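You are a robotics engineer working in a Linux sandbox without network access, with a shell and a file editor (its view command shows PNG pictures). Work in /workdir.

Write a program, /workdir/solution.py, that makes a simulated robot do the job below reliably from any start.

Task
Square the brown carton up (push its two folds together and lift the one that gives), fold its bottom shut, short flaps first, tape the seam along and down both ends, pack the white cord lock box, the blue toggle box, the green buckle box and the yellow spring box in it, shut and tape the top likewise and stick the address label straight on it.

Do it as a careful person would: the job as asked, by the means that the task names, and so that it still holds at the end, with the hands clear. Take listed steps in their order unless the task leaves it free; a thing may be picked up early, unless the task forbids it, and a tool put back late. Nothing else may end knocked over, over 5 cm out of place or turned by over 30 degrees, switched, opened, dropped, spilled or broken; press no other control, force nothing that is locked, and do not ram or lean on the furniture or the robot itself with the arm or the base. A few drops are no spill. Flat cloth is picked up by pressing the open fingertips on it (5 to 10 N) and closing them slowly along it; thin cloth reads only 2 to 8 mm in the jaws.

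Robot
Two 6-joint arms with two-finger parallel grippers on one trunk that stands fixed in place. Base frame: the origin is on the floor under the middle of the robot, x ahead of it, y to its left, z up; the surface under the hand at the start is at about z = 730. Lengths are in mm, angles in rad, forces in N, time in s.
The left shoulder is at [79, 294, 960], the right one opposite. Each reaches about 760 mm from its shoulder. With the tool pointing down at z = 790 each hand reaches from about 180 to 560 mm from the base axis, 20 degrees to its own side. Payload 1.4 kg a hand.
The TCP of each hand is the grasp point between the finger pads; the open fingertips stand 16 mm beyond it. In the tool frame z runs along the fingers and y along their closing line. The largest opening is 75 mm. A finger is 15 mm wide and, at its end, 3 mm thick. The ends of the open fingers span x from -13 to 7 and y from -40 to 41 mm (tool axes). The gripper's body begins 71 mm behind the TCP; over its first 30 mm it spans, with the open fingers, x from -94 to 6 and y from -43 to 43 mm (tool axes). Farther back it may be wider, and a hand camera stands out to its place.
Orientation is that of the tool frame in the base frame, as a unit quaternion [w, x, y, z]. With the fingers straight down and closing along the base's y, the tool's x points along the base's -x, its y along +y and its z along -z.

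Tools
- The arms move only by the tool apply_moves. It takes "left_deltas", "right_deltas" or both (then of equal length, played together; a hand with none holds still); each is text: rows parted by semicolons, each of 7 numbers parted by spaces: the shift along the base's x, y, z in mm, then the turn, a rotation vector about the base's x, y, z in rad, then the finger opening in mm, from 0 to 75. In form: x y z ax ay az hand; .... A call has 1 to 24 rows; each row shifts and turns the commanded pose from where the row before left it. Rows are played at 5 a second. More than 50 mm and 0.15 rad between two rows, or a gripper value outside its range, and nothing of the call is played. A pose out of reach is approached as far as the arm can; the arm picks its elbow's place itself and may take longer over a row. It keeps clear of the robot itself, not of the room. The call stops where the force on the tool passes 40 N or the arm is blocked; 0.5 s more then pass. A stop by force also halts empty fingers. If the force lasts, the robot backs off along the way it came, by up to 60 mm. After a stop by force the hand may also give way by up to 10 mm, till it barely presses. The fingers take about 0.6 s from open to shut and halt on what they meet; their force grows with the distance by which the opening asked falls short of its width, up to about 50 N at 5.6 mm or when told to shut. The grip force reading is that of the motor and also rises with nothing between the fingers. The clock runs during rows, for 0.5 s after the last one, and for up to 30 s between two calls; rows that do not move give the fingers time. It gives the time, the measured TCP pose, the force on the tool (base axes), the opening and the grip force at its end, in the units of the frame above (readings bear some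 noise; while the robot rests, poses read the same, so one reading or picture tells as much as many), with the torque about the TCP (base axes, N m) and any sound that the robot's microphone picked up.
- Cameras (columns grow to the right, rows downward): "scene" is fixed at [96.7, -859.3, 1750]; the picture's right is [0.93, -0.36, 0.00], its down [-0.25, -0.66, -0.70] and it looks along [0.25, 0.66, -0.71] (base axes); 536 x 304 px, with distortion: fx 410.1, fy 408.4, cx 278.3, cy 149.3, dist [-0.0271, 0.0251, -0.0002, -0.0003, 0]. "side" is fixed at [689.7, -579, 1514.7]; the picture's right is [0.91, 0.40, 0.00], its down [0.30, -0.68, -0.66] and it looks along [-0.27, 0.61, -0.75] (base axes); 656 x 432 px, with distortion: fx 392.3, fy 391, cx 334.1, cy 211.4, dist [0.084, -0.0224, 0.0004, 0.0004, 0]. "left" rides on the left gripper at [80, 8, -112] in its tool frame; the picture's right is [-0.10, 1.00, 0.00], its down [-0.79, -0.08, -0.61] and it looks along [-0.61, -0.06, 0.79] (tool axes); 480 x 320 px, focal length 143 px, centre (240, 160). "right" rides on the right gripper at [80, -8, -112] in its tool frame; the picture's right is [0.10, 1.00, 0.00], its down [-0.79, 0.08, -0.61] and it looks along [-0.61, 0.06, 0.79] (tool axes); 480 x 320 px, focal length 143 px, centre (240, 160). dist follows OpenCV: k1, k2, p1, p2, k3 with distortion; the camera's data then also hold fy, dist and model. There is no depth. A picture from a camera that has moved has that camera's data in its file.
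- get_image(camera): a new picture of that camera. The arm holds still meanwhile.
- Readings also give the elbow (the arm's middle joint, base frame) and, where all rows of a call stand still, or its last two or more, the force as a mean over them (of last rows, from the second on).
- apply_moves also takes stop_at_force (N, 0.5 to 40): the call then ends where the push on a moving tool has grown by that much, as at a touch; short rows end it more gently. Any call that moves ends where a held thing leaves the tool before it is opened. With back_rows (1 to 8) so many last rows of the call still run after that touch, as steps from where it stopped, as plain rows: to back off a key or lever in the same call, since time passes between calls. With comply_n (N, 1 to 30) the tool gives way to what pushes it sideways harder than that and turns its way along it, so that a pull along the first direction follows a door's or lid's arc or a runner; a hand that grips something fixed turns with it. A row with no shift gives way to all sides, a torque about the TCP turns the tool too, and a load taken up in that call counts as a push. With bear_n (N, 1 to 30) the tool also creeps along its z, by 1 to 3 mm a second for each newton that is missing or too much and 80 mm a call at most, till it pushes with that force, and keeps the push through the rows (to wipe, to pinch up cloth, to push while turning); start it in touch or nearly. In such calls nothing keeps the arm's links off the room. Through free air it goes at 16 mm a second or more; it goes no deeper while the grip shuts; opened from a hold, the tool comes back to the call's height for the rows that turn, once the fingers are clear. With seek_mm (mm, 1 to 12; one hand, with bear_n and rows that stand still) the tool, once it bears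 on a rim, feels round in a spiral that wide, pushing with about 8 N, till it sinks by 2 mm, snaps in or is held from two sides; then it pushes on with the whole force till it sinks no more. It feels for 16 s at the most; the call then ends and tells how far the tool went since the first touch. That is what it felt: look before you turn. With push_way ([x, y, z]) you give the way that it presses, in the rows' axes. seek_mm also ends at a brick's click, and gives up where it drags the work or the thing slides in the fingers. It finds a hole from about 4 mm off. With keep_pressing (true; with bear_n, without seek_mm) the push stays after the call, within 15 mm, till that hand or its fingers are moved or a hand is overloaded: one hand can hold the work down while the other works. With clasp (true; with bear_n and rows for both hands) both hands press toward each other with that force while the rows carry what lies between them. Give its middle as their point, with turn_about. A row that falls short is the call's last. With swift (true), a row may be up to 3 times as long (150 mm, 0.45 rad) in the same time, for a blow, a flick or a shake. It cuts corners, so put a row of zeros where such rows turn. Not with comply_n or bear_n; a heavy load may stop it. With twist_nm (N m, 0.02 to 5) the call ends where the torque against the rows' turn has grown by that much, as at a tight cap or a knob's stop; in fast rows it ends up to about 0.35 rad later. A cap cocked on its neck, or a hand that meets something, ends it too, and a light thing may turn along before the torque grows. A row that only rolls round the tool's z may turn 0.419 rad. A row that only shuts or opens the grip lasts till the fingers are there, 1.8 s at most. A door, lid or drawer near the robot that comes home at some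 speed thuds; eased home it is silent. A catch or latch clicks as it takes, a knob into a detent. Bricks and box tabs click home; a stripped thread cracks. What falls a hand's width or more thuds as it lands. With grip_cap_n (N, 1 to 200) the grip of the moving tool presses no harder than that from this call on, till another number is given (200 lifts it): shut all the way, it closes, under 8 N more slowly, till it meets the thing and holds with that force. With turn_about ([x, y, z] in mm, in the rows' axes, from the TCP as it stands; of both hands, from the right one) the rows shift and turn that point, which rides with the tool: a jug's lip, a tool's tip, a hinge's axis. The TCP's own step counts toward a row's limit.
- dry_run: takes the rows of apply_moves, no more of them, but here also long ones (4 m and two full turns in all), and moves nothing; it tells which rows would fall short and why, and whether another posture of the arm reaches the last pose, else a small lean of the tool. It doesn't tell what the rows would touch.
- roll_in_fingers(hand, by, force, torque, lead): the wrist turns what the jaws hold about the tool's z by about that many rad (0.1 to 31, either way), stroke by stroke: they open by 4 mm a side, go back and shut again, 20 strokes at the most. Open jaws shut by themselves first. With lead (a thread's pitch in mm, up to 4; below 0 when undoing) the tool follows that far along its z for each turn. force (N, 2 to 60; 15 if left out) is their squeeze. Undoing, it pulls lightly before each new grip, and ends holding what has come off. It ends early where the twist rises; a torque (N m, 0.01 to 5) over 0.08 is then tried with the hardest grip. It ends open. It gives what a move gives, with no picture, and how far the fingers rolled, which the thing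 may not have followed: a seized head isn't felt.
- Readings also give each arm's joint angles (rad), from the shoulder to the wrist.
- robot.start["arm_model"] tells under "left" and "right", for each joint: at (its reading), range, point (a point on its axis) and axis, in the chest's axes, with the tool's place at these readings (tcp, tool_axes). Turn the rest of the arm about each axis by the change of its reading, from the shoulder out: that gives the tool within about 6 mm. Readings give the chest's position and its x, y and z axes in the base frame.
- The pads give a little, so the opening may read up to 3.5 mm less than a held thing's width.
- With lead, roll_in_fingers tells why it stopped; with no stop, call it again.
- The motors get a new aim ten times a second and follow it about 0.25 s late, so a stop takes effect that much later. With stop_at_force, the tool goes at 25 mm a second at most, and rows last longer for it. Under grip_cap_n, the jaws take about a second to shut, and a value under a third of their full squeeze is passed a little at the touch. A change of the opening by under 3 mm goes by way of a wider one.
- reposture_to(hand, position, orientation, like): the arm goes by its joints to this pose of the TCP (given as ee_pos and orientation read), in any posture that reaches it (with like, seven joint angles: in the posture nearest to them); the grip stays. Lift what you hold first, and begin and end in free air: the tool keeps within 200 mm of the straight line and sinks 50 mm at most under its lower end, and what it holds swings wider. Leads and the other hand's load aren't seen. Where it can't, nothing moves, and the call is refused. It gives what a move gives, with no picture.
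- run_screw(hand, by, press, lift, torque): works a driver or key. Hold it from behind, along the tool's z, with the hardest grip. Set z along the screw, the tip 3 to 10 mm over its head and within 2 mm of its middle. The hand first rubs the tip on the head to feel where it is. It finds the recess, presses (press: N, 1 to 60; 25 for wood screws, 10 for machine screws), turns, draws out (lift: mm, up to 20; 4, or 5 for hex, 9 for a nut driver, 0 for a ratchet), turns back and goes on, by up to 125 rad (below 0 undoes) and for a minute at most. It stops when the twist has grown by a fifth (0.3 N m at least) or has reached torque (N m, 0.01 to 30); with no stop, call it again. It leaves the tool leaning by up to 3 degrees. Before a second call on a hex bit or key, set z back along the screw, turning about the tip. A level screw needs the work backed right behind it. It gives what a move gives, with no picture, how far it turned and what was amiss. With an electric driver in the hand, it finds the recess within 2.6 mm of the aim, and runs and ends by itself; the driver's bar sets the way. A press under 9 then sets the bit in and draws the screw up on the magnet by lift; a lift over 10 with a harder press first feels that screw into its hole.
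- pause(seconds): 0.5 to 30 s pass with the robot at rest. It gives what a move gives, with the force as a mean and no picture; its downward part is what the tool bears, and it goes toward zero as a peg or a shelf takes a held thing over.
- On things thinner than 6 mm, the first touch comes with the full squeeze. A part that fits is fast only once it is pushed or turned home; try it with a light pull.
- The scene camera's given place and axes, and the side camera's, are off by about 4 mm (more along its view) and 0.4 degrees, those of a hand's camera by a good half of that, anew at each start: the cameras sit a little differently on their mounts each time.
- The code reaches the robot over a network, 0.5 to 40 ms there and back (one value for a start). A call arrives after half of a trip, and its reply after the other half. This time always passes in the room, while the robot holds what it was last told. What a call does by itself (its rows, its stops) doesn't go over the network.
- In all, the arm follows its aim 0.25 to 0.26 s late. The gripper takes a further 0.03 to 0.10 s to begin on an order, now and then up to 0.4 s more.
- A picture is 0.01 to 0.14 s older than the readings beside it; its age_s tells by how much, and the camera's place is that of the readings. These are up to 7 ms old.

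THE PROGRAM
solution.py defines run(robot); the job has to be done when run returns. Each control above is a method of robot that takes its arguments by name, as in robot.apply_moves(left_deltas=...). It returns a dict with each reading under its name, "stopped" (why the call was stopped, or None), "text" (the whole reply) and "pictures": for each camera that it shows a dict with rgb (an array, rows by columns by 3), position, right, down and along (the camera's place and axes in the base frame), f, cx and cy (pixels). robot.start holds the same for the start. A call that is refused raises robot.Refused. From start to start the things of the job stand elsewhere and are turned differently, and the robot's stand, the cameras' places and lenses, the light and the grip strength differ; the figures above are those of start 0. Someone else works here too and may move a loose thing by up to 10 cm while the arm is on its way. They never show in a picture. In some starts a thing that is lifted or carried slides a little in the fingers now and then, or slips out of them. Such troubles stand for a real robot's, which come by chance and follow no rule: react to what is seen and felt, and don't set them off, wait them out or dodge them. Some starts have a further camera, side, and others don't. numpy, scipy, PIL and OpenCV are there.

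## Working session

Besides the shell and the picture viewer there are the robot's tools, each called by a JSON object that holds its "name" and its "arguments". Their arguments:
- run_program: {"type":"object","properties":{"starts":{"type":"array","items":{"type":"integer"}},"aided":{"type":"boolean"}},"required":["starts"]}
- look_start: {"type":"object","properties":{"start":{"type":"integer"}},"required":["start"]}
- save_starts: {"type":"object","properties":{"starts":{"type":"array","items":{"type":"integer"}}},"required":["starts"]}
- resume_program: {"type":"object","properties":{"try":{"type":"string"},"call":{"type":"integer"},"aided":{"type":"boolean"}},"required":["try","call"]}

Start 0 reads:
t: 0.0
left_ee_pos: [345.2, 189.2, 945.1]
left_orientation: [0.0, 0.003, 1.0, -0.002]
left_wrist_force: [-0.7, -0.7, 0.6]
left_moment: [0.02, 0.01, 0.01]
left_finger_gap: 74.7
left_gripper_force: 0.1
left_joint angles: [0.323, 0.293, 0.0, 1.627, 1.222, 1.567, 0.319]
left_elbow: [153.1, 267.4, 1215.4]
right_ee_pos: [268.5, -43.0, 946.5]
right_orientation: [0.0, -0.002, 1.0, 0.007]
right_wrist_force: [-0.2, 1.3, 0.0]
right_moment: [-0.01, -0.01, 0.02]
right_finger_gap: 74.9
right_gripper_force: 0.1
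right_joint angles: [0.791, 0.335, 0.0, 1.566, 1.23, 1.56, 0.785]
right_elbow: [136.3, -227.0, 1208.5]
chest position: [0.1, -0.1, 959.9]
chest axes: [[1.0, -0.0004, 0.0], [0.0004, 1.0, 0.0], [0.0, 0.0, 1.0]]
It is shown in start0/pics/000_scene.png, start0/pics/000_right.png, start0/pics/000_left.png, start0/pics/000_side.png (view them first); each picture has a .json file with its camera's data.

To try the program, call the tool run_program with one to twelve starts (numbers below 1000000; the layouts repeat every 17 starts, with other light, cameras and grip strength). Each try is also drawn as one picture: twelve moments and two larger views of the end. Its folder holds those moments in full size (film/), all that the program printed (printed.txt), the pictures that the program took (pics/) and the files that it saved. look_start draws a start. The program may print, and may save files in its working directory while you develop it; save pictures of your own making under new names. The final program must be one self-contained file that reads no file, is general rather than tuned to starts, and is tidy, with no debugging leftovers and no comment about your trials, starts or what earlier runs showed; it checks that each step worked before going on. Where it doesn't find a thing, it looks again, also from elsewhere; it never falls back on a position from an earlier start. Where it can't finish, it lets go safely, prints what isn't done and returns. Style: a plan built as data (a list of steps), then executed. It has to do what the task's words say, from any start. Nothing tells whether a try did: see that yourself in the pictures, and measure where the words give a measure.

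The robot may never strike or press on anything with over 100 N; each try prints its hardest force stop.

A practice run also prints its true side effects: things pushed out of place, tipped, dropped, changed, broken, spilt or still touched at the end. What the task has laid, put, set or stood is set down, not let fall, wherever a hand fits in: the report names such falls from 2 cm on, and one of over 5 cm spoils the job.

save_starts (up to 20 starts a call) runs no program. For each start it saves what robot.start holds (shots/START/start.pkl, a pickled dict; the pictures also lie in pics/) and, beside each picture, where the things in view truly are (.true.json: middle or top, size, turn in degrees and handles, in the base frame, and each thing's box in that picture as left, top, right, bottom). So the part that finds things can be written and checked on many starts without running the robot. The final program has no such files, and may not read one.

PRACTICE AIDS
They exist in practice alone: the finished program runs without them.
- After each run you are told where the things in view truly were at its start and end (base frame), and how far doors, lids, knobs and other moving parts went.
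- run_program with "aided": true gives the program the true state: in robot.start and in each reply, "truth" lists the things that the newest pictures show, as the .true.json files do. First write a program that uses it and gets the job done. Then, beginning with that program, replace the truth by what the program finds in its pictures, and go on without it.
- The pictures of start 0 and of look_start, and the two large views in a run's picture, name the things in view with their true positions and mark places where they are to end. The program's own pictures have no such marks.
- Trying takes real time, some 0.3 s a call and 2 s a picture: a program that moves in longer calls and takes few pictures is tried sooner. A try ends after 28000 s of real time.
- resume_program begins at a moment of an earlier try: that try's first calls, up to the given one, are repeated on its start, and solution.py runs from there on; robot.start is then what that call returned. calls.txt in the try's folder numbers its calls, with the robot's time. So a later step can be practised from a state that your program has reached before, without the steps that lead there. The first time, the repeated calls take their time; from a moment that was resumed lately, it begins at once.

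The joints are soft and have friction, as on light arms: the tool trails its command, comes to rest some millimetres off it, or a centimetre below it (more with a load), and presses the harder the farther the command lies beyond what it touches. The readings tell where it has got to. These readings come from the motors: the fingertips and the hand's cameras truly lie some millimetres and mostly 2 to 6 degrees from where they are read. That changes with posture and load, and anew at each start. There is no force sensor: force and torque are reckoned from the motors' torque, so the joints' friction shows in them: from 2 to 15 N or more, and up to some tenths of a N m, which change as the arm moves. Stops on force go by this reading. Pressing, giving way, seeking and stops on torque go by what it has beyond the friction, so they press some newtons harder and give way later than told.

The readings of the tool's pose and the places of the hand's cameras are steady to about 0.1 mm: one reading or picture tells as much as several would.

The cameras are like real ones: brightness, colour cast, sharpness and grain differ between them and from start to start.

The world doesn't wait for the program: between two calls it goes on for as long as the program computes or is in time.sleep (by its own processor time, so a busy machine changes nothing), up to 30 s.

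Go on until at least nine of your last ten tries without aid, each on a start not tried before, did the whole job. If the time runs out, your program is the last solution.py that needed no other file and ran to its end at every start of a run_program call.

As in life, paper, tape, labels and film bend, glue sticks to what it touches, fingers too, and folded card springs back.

```bash
cd /workdir; ls -laR . | head -50; nproc; free -g; python3 --version; cat start0/pics/*.json
```

```text
.:
total 16
drwxr-xr-x  4 agent agent 4096 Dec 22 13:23 .
drwxr-xr-x 22 root  root  4096 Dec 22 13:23 ..
drwxr-xr-x  2 agent agent 4096 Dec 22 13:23 pics
drwxr-xr-x  3 agent agent 4096 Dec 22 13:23 start0

./pics:
total 8
drwxr-xr-x 2 agent agent 4096 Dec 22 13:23 .
drwxr-xr-x 4 agent agent 4096 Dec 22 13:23 ..

./start0:
total 12
drwxr-xr-x 3 agent agent 4096 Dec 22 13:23 .
drwxr-xr-x 4 agent agent 4096 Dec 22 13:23 ..
drwxr-xr-x 2 agent agent 4096 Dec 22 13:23 pics

./start0/pics:
total 1044
drwxr-xr-x 2 agent agent   4096 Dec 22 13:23 .
drwxr-xr-x 3 agent agent   4096 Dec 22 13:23 ..
-rw-r--r-- 1 agent agent    198 Jan  1  1970 000_left.json
-rw-r--r-- 1 agent agent 223094 Jan  1  1970 000_left.png
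-rw-r--r-- 1 agent agent    196 Jan  1  1970 000_right.json
-rw-r--r-- 1 agent agent 203752 Jan  1  1970 000_right.png
-rw-r--r-- 1 agent agent    273 Jan  1  1970 000_scene.json
-rw-r--r-- 1 agent agent 222831 Jan  1  1970 000_scene.png
-rw-r--r-- 1 agent agent    273 Jan  1  1970 000_side.json
-rw-r--r-- 1 agent agent 385305 Jan  1  1970 000_side.png
2
               total        used        free      shared  buff/cache   available
Mem:               3           0           3           0           0           3
Swap:              0           0           0
Python 3.13.15
{"position": [265.2, 197.7, 1057.2], "right": [0.1026, 0.9947, -0.0029], "down": [0.7863, -0.0793, 0.6127], "along": [0.6093, -0.0653, -0.7902], "f": 142.8, "cx": 240.0, "cy": 160.0, "age_s": 0.032}{"position": [189.8, -52.8, 1058.5], "right": [-0.1013, 0.9947, 0.0143], "down": [0.7866, 0.0713, 0.6133], "along": [0.6091, 0.0733, -0.7897], "f": 142.8, "cx": 240.0, "cy": 160.0, "age_s": 0.022}{"position": [96.7, -859.3, 1750.0], "right": [0.9338, -0.3578, 0.0], "down": [-0.2545, -0.6641, -0.703], "along": [0.2515, 0.6564, -0.7112], "f": 410.1, "cx": 278.3, "cy": 149.3, "fy": 408.4, "dist": [-0.0271, 0.0251, -0.0002, -0.0003, 0], "model": "radial", "age_s": 0.1}{"position": [689.7, -579.0, 1514.7], "right": [0.9145, 0.4046, 0.0], "down": [0.3028, -0.6844, -0.6632], "along": [-0.2684, 0.6065, -0.7484], "f": 392.3, "cx": 334.1, "cy": 211.4, "fy": 391.0, "dist": [0.084, -0.0224, 0.0004, 0.0004, 0], "model": "radial", "age_s": 0.054}
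```

View /workdir/start0/pics/000_scene.png

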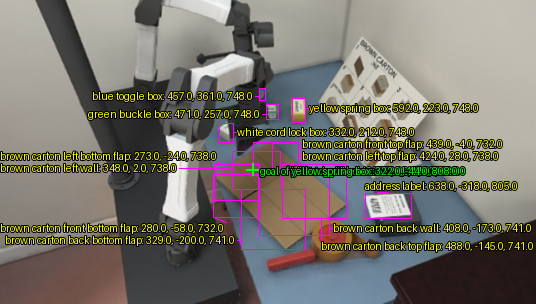

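View /workdir/start0/pics/000_side.png

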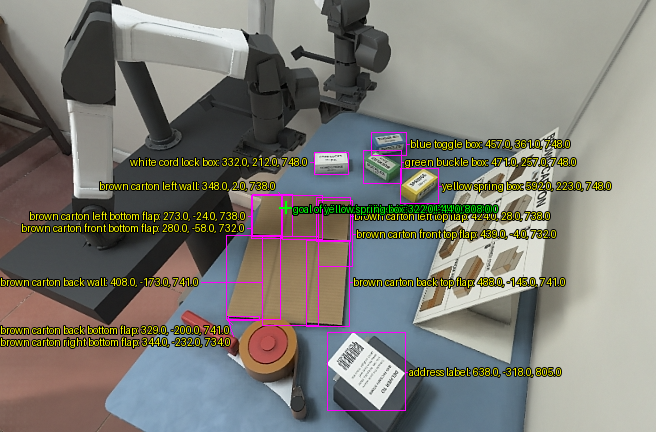

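View /workdir/start0/pics/000_left.png

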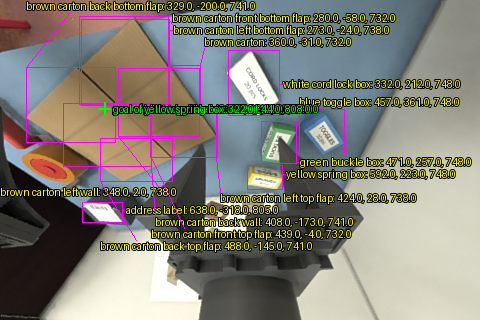

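View /workdir/start0/pics/000_right.png

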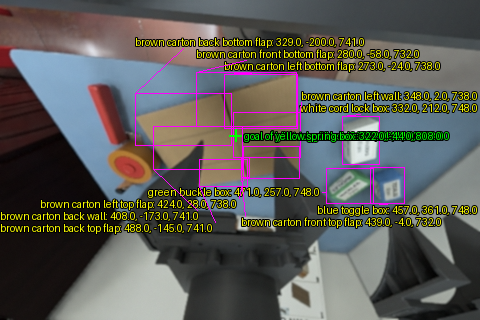

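{"name": "save_starts", "arguments": {"starts": [0,1,2,3,4,5,6,7,8,9,10,11,12,13,14,15,16]}}

```text
shots/0: start.pkl, pics/000_scene.true.json, pics/000_right.true.json, pics/000_left.true.json, pics/000_side.true.json
shots/1: start.pkl, pics/000_scene.true.json, pics/000_right.true.json, pics/000_left.true.json, pics/000_side.true.json
shots/2: start.pkl, pics/000_scene.true.json, pics/000_right.true.json, pics/000_left.true.json, pics/000_side.true.json
shots/3: start.pkl, pics/000_scene.true.json, pics/000_right.true.json, pics/000_left.true.json, pics/000_side.true.json
shots/4: start.pkl, pics/000_scene.true.json, pics/000_right.true.json, pics/000_left.true.json, pics/000_side.true.json
shots/5: start.pkl, pics/000_scene.true.json, pics/000_right.true.json, pics/000_left.true.json, pics/000_side.true.json
shots/6: start.pkl, pics/000_scene.true.json, pics/000_right.true.json, pics/000_left.true.json, pics/000_side.true.json
shots/7: start.pkl, pics/000_scene.true.json, pics/000_right.true.json, pics/000_left.true.json, pics/000_side.true.json
shots/8: start.pkl, pics/000_scene.true.json, pics/000_right.true.json, pics/000_left.true.json, pics/000_side.true.json
shots/9: start.pkl, pics/000_scene.true.json, pics/000_right.true.json, pics/000_left.true.json, pics/000_side.true.json
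shots/10: start.pkl, pics/000_scene.true.json, pics/000_right.true.json, pics/000_left.true.json, pics/000_side.true.json
shots/11: start.pkl, pics/000_scene.true.json, pics/000_right.true.json, pics/000_left.true.json, pics/000_side.true.json
shots/12: start.pkl, pics/000_scene.true.json, pics/000_right.true.json, pics/000_left.true.json, pics/000_side.true.json
shots/13: start.pkl, pics/000_scene.true.json, pics/000_right.true.json, pics/000_left.true.json, pics/000_side.true.json
shots/14: start.pkl, pics/000_scene.true.json, pics/000_right.true.json, pics/000_left.true.json, pics/000_side.true.json
shots/15: start.pkl, pics/000_scene.true.json, pics/000_right.true.json, pics/000_left.true.json, pics/000_side.true.json
shots/16: start.pkl, pics/000_scene.true.json, pics/000_right.true.json, pics/000_left.true.json, pics/000_side.true.json
```

```bash
cd /workdir; ls -R shots/0; cat shots/0/pics/000_side.true.json; python3 -c "
import pickle
s=pickle.load(open('shots/0/start.pkl','rb'))
for k,v in s.items():
    if k=='pictures':
        for c,p in v.items(): print(c,{a:(b if a!='rgb' else b.shape) for a,b in p.items()})
    else: print(k,':',v)
"; pip list 2>/dev/null
```

```text
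shots/0:
pics
start.pkl

shots/0/pics:
000_left.json
000_left.png
000_left.true.json
000_right.json
000_right.png
000_right.true.json
000_scene.json
000_scene.png
000_scene.true.json
000_side.json
000_side.png
000_side.true.json
{"time_s": 0.0, "things": [{"name": "brown carton", "centre": [360.0, -31.0, 732.0], "size": [220.0, 91.0, 4.0], "yaw": -71.0, "tilt": 0, "foot_top_z": [730.0, 733.0]}, {"name": "white cord lock box", "centre": [332.0, 212.0, 748.0], "size": [95.0, 50.0, 36.0], "yaw": 29.0, "tilt": 0, "foot_top_z": [730.0, 766.0], "box": [314, 152, 348, 174]}, {"name": "brown carton inside", "top": [322.0, -44.0, 808.0], "size": [208.0, 138.0], "yaw": -71.0}, {"name": "blue toggle box", "centre": [457.0, 361.0, 748.0], "size": [95.0, 50.0, 36.0], "yaw": 37.0, "tilt": 0, "foot_top_z": [730.0, 766.0], "box": [371, 132, 406, 155]}, {"name": "green buckle box", "centre": [471.0, 257.0, 748.0], "size": [95.0, 50.0, 36.0], "yaw": 160.0, "tilt": 0, "foot_top_z": [730.0, 766.0], "box": [363, 150, 401, 183]}, {"name": "yellow spring box", "centre": [592.0, 223.0, 748.0], "size": [95.0, 50.0, 36.0], "yaw": 68.0, "tilt": 0, "foot_top_z": [730.0, 766.0], "box": [400, 168, 438, 203]}, {"name": "address label", "centre": [638.0, -318.0, 805.0], "size": [76.0, 114.0, 0.0], "yaw": -106.0, "tilt": 0, "foot_top_z": [804.0, 806.0], "box": [327, 332, 405, 410]}, {"name": "brown carton left bottom flap", "centre": [273.0, -24.0, 738.0], "handles": [[252.0, -56.0, 739.0]], "moves": "turns", "axis": [0.33, -0.94, 0.03], "pivot": [309.0, -11.0, 738.0], "now": 0.0, "shut_open": [90.0, 0.0], "box": [252, 194, 292, 236]}, {"name": "brown carton front bottom flap", "centre": [280.0, -58.0, 732.0], "handles": [[241.0, -34.0, 732.0]], "moves": "turns", "axis": [-0.33, 0.95, 0.0], "pivot": [317.0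, -46.0, 732.0], "now": 0.0, "shut_open": [90.0, 0.0], "box": [251, 195, 281, 238]}, {"name": "brown carton left wall", "centre": [348.0, 2.0, 738.0], "moves": "turns", "axis": [-0.95, -0.33, 0.0], "pivot": [373.0, -69.0, 739.0], "now": 2.0, "shut_open": [90.0, 0.0], "box": [282, 195, 322, 239]}, {"name": "brown carton back bottom flap", "centre": [329.0, -200.0, 741.0], "handles": [[313.0, -243.0, 741.0]], "moves": "turns", "axis": [0.33, -0.95, 0.0], "pivot": [365.0, -187.0, 741.0], "now": 0.0, "shut_open": [90.0, 0.0], "box": [226, 235, 280, 319]}, {"name": "brown carton left top flap", "centre": [424.0, 28.0, 738.0], "handles": [[452.0, 38.0, 738.0]], "moves": "turns", "axis": [-0.33, 0.94, -0.03], "pivot": [388.0, 16.0, 738.0], "now": 0.0, "shut_open": [90.0, 0.0], "box": [316, 197, 350, 241]}, {"name": "brown carton back wall", "centre": [408.0, -173.0, 741.0], "moves": "turns", "axis": [-0.95, -0.33, 0.0], "pivot": [444.0, -277.0, 739.0], "now": 178.0, "shut_open": [90.0, 0.0], "box": [262, 236, 318, 325]}, {"name": "brown carton front top flap", "centre": [439.0, -4.0, 732.0], "handles": [[467.0, 6.0, 732.0]], "moves": "turns", "axis": [0.33, -0.95, 0.0], "pivot": [403.0, -16.0, 732.0], "now": 0.0, "shut_open": [90.0, 0.0], "box": [318, 200, 352, 266]}, {"name": "brown carton right bottom flap", "centre": [344.0, -232.0, 734.0], "handles": [[308.0, -219.0, 734.0]], "moves": "turns", "axis": [-0.33, 0.94, -0.03], "pivot": [380.0, -219.0, 734.0], "now": -0.0, "shut_open": [90.0, 0.0], "box": [228, 316, 259, 320]}, {"name": "brown carton back top flap", "centre": [488.0, -145.0, 741.0], "handles": [[516.0, -136.0, 741.0]], "moves": "turns", "axis": [-0.33, 0.95, 0.0], "pivot": [452.0, -158.0, 741.0], "now": 0.0, "shut_open": [90.0, 0.0], "box": [306, 240, 349, 326]}]}stopped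 : None
text : t: 0.0
left_ee_pos: [345.2, 189.2, 945.1]
left_orientation: [0.0, 0.003, 1.0, -0.002]
left_wrist_force: [-0.7, -0.7, 0.6]
left_moment: [0.02, 0.01, 0.01]
left_finger_gap: 74.7
left_gripper_force: 0.1
left_joint angles: [0.323, 0.293, 0.0, 1.627, 1.222, 1.567, 0.319]
left_elbow: [153.1, 267.4, 1215.4]
right_ee_pos: [268.5, -43.0, 946.5]
right_orientation: [0.0, -0.002, 1.0, 0.007]
right_wrist_force: [-0.2, 1.3, 0.0]
right_moment: [-0.01, -0.01, 0.02]
right_finger_gap: 74.9
right_gripper_force: 0.1
right_joint angles: [0.791, 0.335, 0.0, 1.566, 1.23, 1.56, 0.785]
right_elbow: [136.3, -227.0, 1208.5]
chest position: [0.1, -0.1, 959.9]
chest axes: [[1.0, -0.0004, 0.0], [0.0004, 1.0, 0.0], [0.0, 0.0, 1.0]]
t : 0.0
left_ee_pos : [345.2, 189.2, 945.1]
left_orientation : [0.0, 0.003, 1.0, -0.002]
left_wrist_force : [-0.7, -0.7, 0.6]
left_moment : [0.02, 0.01, 0.01]
left_finger_gap : 74.7
left_gripper_force : 0.1
left_joint angles : [0.323, 0.293, 0.0, 1.627, 1.222, 1.567, 0.319]
left_elbow : [153.1, 267.4, 1215.4]
right_ee_pos : [268.5, -43.0, 946.5]
right_orientation : [0.0, -0.002, 1.0, 0.007]
right_wrist_force : [-0.2, 1.3, 0.0]
right_moment : [-0.01, -0.01, 0.02]
right_finger_gap : 74.9
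right_gripper_force : 0.1
right_joint angles : [0.791, 0.335, 0.0, 1.566, 1.23, 1.56, 0.785]
right_elbow : [136.3, -227.0, 1208.5]
chest position : [0.1, -0.1, 959.9]
chest axes : [[1.0, -0.0004, 0.0], [0.0004, 1.0, 0.0], [0.0, 0.0, 1.0]]
scene {'position': array([  96.7, -859.3, 1750. ]), 'right': array([ 0.9338, -0.3578,  0.    ]), 'down': array([-0.2545, -0.6641, -0.703 ]), 'along': array([ 0.2515,  0.6564, -0.7112]), 'f': 410.1, 'cx': 278.3, 'cy': 149.3, 'fy': 408.4, 'dist': array([-0.0271,  0.0251, -0.0002, -0.0003,  0.    ]), 'model': 'radial', 'age_s': 0.1, 'rgb': (304, 536, 3)}
right {'position': array([ 189.8,  -52.8, 1058.5]), 'right': array([-0.1013,  0.9947,  0.0143]), 'down': array([0.7866, 0.0713, 0.6133]), 'along': array([ 0.6091,  0.0733, -0.7897]), 'f': 142.8, 'cx': 240.0, 'cy': 160.0, 'age_s': 0.022, 'rgb': (320, 480, 3)}
left {'position': array([ 265.2,  197.7, 1057.2]), 'right': array([ 0.1026,  0.9947, -0.0029]), 'down': array([ 0.7863, -0.0793,  0.6127]), 'along': array([ 0.6093, -0.0653, -0.7902]), 'f': 142.8, 'cx': 240.0, 'cy': 160.0, 'age_s': 0.032, 'rgb': (320, 480, 3)}
side {'position': array([ 689.7, -579. , 1514.7]), 'right': array([0.9145, 0.4046, 0.    ]), 'down': array([ 0.3028, -0.6844, -0.6632]), 'along': array([-0.2684,  0.6065, -0.7484]), 'f': 392.3, 'cx': 334.1, 'cy': 211.4, 'fy': 391.0, 'dist': array([ 0.084 , -0.0224,  0.0004,  0.0004,  0.    ]), 'model': 'radial', 'age_s': 0.054, 'rgb': (432, 656, 3)}
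arm_model : {'left': {'at': [0.32306, 0.29269, 0.0, 1.6263, 1.22138, 1.568, 0.31905], 'range': [[-2.58309, 3.01942], [-1.53589, 2.05949], [0.0, 0.0], [0.03491, 3.05433], [-1.53589, 1.53589], [0.03491, 3.10669], [-2.05949, 2.05949]], 'point': [[60.0, 300.0, -40.9], [79.0, 293.6, 0.0], [79.0, 293.6, 0.0], [151.2, 269.4, 252.8], [389.0, 189.8, 225.5], [426.5, 177.3, 151.6], [389.1, 189.7, 116.2]], 'axis': [[0.0, 0.0, -1.0], [0.3174, 0.9483, 0.0], [0.0, 0.0, 0.0], [0.3174, 0.9483, 0.0], [0.3174, 0.9483, 0.0], [0.9483, -0.3174, 0.0012], [-0.0003, 0.003, 1.0]], 'slides': [False, False, False, False, False, False, False], 'tcp': [345.1, 189.5, -14.8], 'tool_axes': [[-1.0, 0.004, -0.0003], [0.004, 1.0, -0.003], [0.0003, -0.003, -1.0]]}, 'right': {'at': [0.79011, 0.33475, 0.0, 1.56573, 1.23063, 1.5605, 0.78557], 'range': [[-2.58309, 3.01942], [-1.53589, 2.05949], [0.0, 0.0], [0.03491, 3.05433], [-1.53589, 1.53589], [0.03491, 3.10669], [-2.05949, 2.05949]], 'point': [[60.0, -300.0, -40.9], [74.1, -285.8, 0.0], [74.1, -285.8, 0.0], [135.1, -224.1, 249.3], [311.9, -45.7, 226.8], [340.3, -17.1, 153.2], [312.5, -44.6, 117.5]], 'axis': [[0.0, 0.0, 1.0], [-0.7105, 0.7037, 0.0], [0.0, 0.0, 0.0], [-0.7105, 0.7037, 0.0], [-0.7105, 0.7037, 0.0], [-0.7037, -0.7104, -0.0105], [0.0001, 0.0146, -0.9999]], 'slides': [False, False, False, False, False, False, False], 'tcp': [268.5, -42.9, -13.5], 'tool_axes': [[-1.0, -0.0046, -0.0002], [-0.0046, 0.9999, 0.0146], [0.0001, 0.0146, -0.9999]]}}
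```

```bash
cd /workdir; mkdir -p tools v; cat > tools/mont.py <<'EOF'
import cv2, numpy as np, sys
def mont(files, out, cols=3, scale=1.0, labels=None):
    ims=[cv2.imread(f) if isinstance(f,str) else f for f in files]
    ims=[cv2.resize(i,None,fx=scale,fy=scale,interpolation=cv2.INTER_CUBIC if scale>1 else cv2.INTER_AREA) for i in ims]
    h=max(i.shape[0] for i in ims); w=max(i.shape[1] for i in ims)
    rows=(len(ims)+cols-1)//cols
    M=np.zeros((rows*h,cols*w,3),np.uint8)
    for k,i in enumerate(ims):
        r,c=divmod(k,cols)
        M[r*h:r*h+i.shape[0],c*w:c*w+i.shape[1]]=i
        t=labels[k] if labels else (files[k][-28:] if isinstance(files[k],str) else str(k))
        cv2.putText(M,t,(c*w+3,r*h+12),0,0.42,(0,255,255),1)
    cv2.imwrite(out,M)
if __name__=='__main__':
    mont(sys.argv[4:],sys.argv[1],int(sys.argv[2]),float(sys.argv[3]))
EOF
python3 - <<'EOF'
import pickle,cv2,json,sys
sys.path.insert(0,'tools')
from mont import mont
for i in range(17):
    s=pickle.load(open(f'shots/{i}/start.pkl','rb'))
    print(i,{c:(p['rgb'].shape[:2],p['position'].round().tolist(),round(p['f'])) for c,p in s['pictures'].items() if c in('scene','side')}, s['left_ee_pos'],s['right_ee_pos'],s['chest position'])
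    for c,p in s['pictures'].items(): cv2.imwrite(f'v/s{i}_{c}.png',p['rgb'][:,:,::-1])
mont([f'v/s{i}_side.png' for i in range(9)],'v/m1.png',3,0.9)
mont([f'v/s{i}_scene.png' for i in range(9)],'v/m2.png',3,0.9)
mont(['v/s0_side.png'],'v/m3.png',1,2.4)
EOF
```

```text
0 {'scene': ((304, 536), [97.0, -859.0, 1750.0], 410), 'side': ((432, 656), [690.0, -579.0, 1515.0], 392)} [345.2, 189.2, 945.1] [268.5, -43.0, 946.5] [0.1, -0.1, 959.9]
1 {'scene': ((304, 536), [202.0, -597.0, 1894.0], 410), 'side': ((432, 656), [711.0, -386.0, 1635.0], 360)} [296.7, 261.4, 999.5] [271.3, -18.4, 946.8] [-0.1, -0.0, 960.1]
2 {'scene': ((304, 536), [852.0, 56.0, 1634.0], 278), 'side': ((432, 656), [755.0, -923.0, 1956.0], 584)} [185.4, 623.8, 947.5] [272.0, 6.3, 947.4] [-0.1, 0.0, 959.9]
3 {'scene': ((304, 536), [481.0, -726.0, 1457.0], 305), 'side': ((432, 656), [-469.0, -1054.0, 1890.0], 584)} [297.8, 256.9, 981.3] [272.1, -12.6, 946.6] [0.1, -0.1, 959.8]
4 {'scene': ((304, 536), [203.0, -580.0, 1613.0], 342), 'side': ((432, 656), [786.0, -754.0, 1874.0], 546)} [338.8, 262.8, 945.8] [264.6, -63.8, 1009.2] [-0.1, 0.0, 960.1]
5 {'scene': ((304, 536), [301.0, -633.0, 1415.0], 295), 'side': ((432, 656), [119.0, -1230.0, 1832.0], 584)} [383.6, 308.2, 946.5] [262.1, -73.0, 982.6] [0.1, -0.2, 960.0]
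6 {'scene': ((304, 536), [137.0, -712.0, 1344.0], 355), 'side': ((432, 656), [730.0, -629.0, 1469.0], 475)} [313.4, 241.0, 945.4] [324.2, -83.7, 946.5] [-0.0, 0.0, 960.1]
7 {'scene': ((304, 536), [749.0, -463.0, 1619.0], 279), 'side': ((432, 656), [-152.0, -970.0, 1545.0], 584)} [304.1, 251.2, 980.4] [267.3, -50.4, 946.6] [-0.0, -0.1, 960.0]
8 {'scene': ((304, 536), [269.0, -690.0, 1345.0], 380), 'side': ((432, 656), [168.0, -1334.0, 1716.0], 584)} [330.6, 216.3, 973.0] [271.0, -42.0, 979.5] [0.1, -0.2, 960.1]
9 {'scene': ((304, 536), [788.0, -896.0, 1701.0], 410), 'side': ((432, 656), [121.0, -650.0, 1484.0], 472)} [298.9, 258.5, 945.8] [327.8, -67.8, 946.3] [-0.0, -0.0, 960.0]
10 {'scene': ((304, 536), [72.0, -809.0, 1712.0], 410), 'side': ((432, 656), [886.0, -413.0, 1611.0], 454)} [346.1, 186.4, 946.0] [311.1, -120.3, 946.2] [-0.0, 0.1, 960.0]
11 {'scene': ((304, 536), [305.0, -583.0, 1404.0], 313), 'side': ((432, 656), [696.0, -1059.0, 1994.0], 584)} [246.8, 305.7, 943.9] [271.7, -4.6, 946.4] [-0.3, -0.0, 960.0]
12 {'scene': ((304, 536), [664.0, -874.0, 1691.0], 410), 'side': ((432, 656), [190.0, 323.0, 1796.0], 305)} [294.1, 264.7, 1016.5] [272.8, -19.8, 982.8] [-0.2, -0.2, 960.0]
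13 {'scene': ((304, 536), [684.0, -663.0, 1431.0], 286), 'side': ((432, 656), [3.0, -980.0, 1628.0], 584)} [320.0, 305.6, 1001.5] [267.6, -54.4, 945.8] [0.1, -0.1, 959.9]
14 {'scene': ((304, 536), [268.0, -552.0, 1365.0], 286), 'side': ((432, 656), [46.0, -1159.0, 1746.0], 584)} [310.5, 244.8, 983.6] [270.0, -8.3, 946.3] [0.1, 0.1, 960.0]
15 {'scene': ((304, 536), [-91.0, -708.0, 1368.0], 350), 'side': ((432, 656), [296.0, 367.0, 2065.0], 477)} [321.2, 89.1, 967.2] [304.4, -250.2, 1018.1] [0.2, -0.0, 960.1]
16 {'scene': ((304, 536), [234.0, -756.0, 1431.0], 343), 'side': ((432, 656), [831.0, -660.0, 1940.0], 551)} [320.4, 233.2, 986.4] [263.5, -73.4, 992.5] [-0.1, 0.1, 959.9]
```

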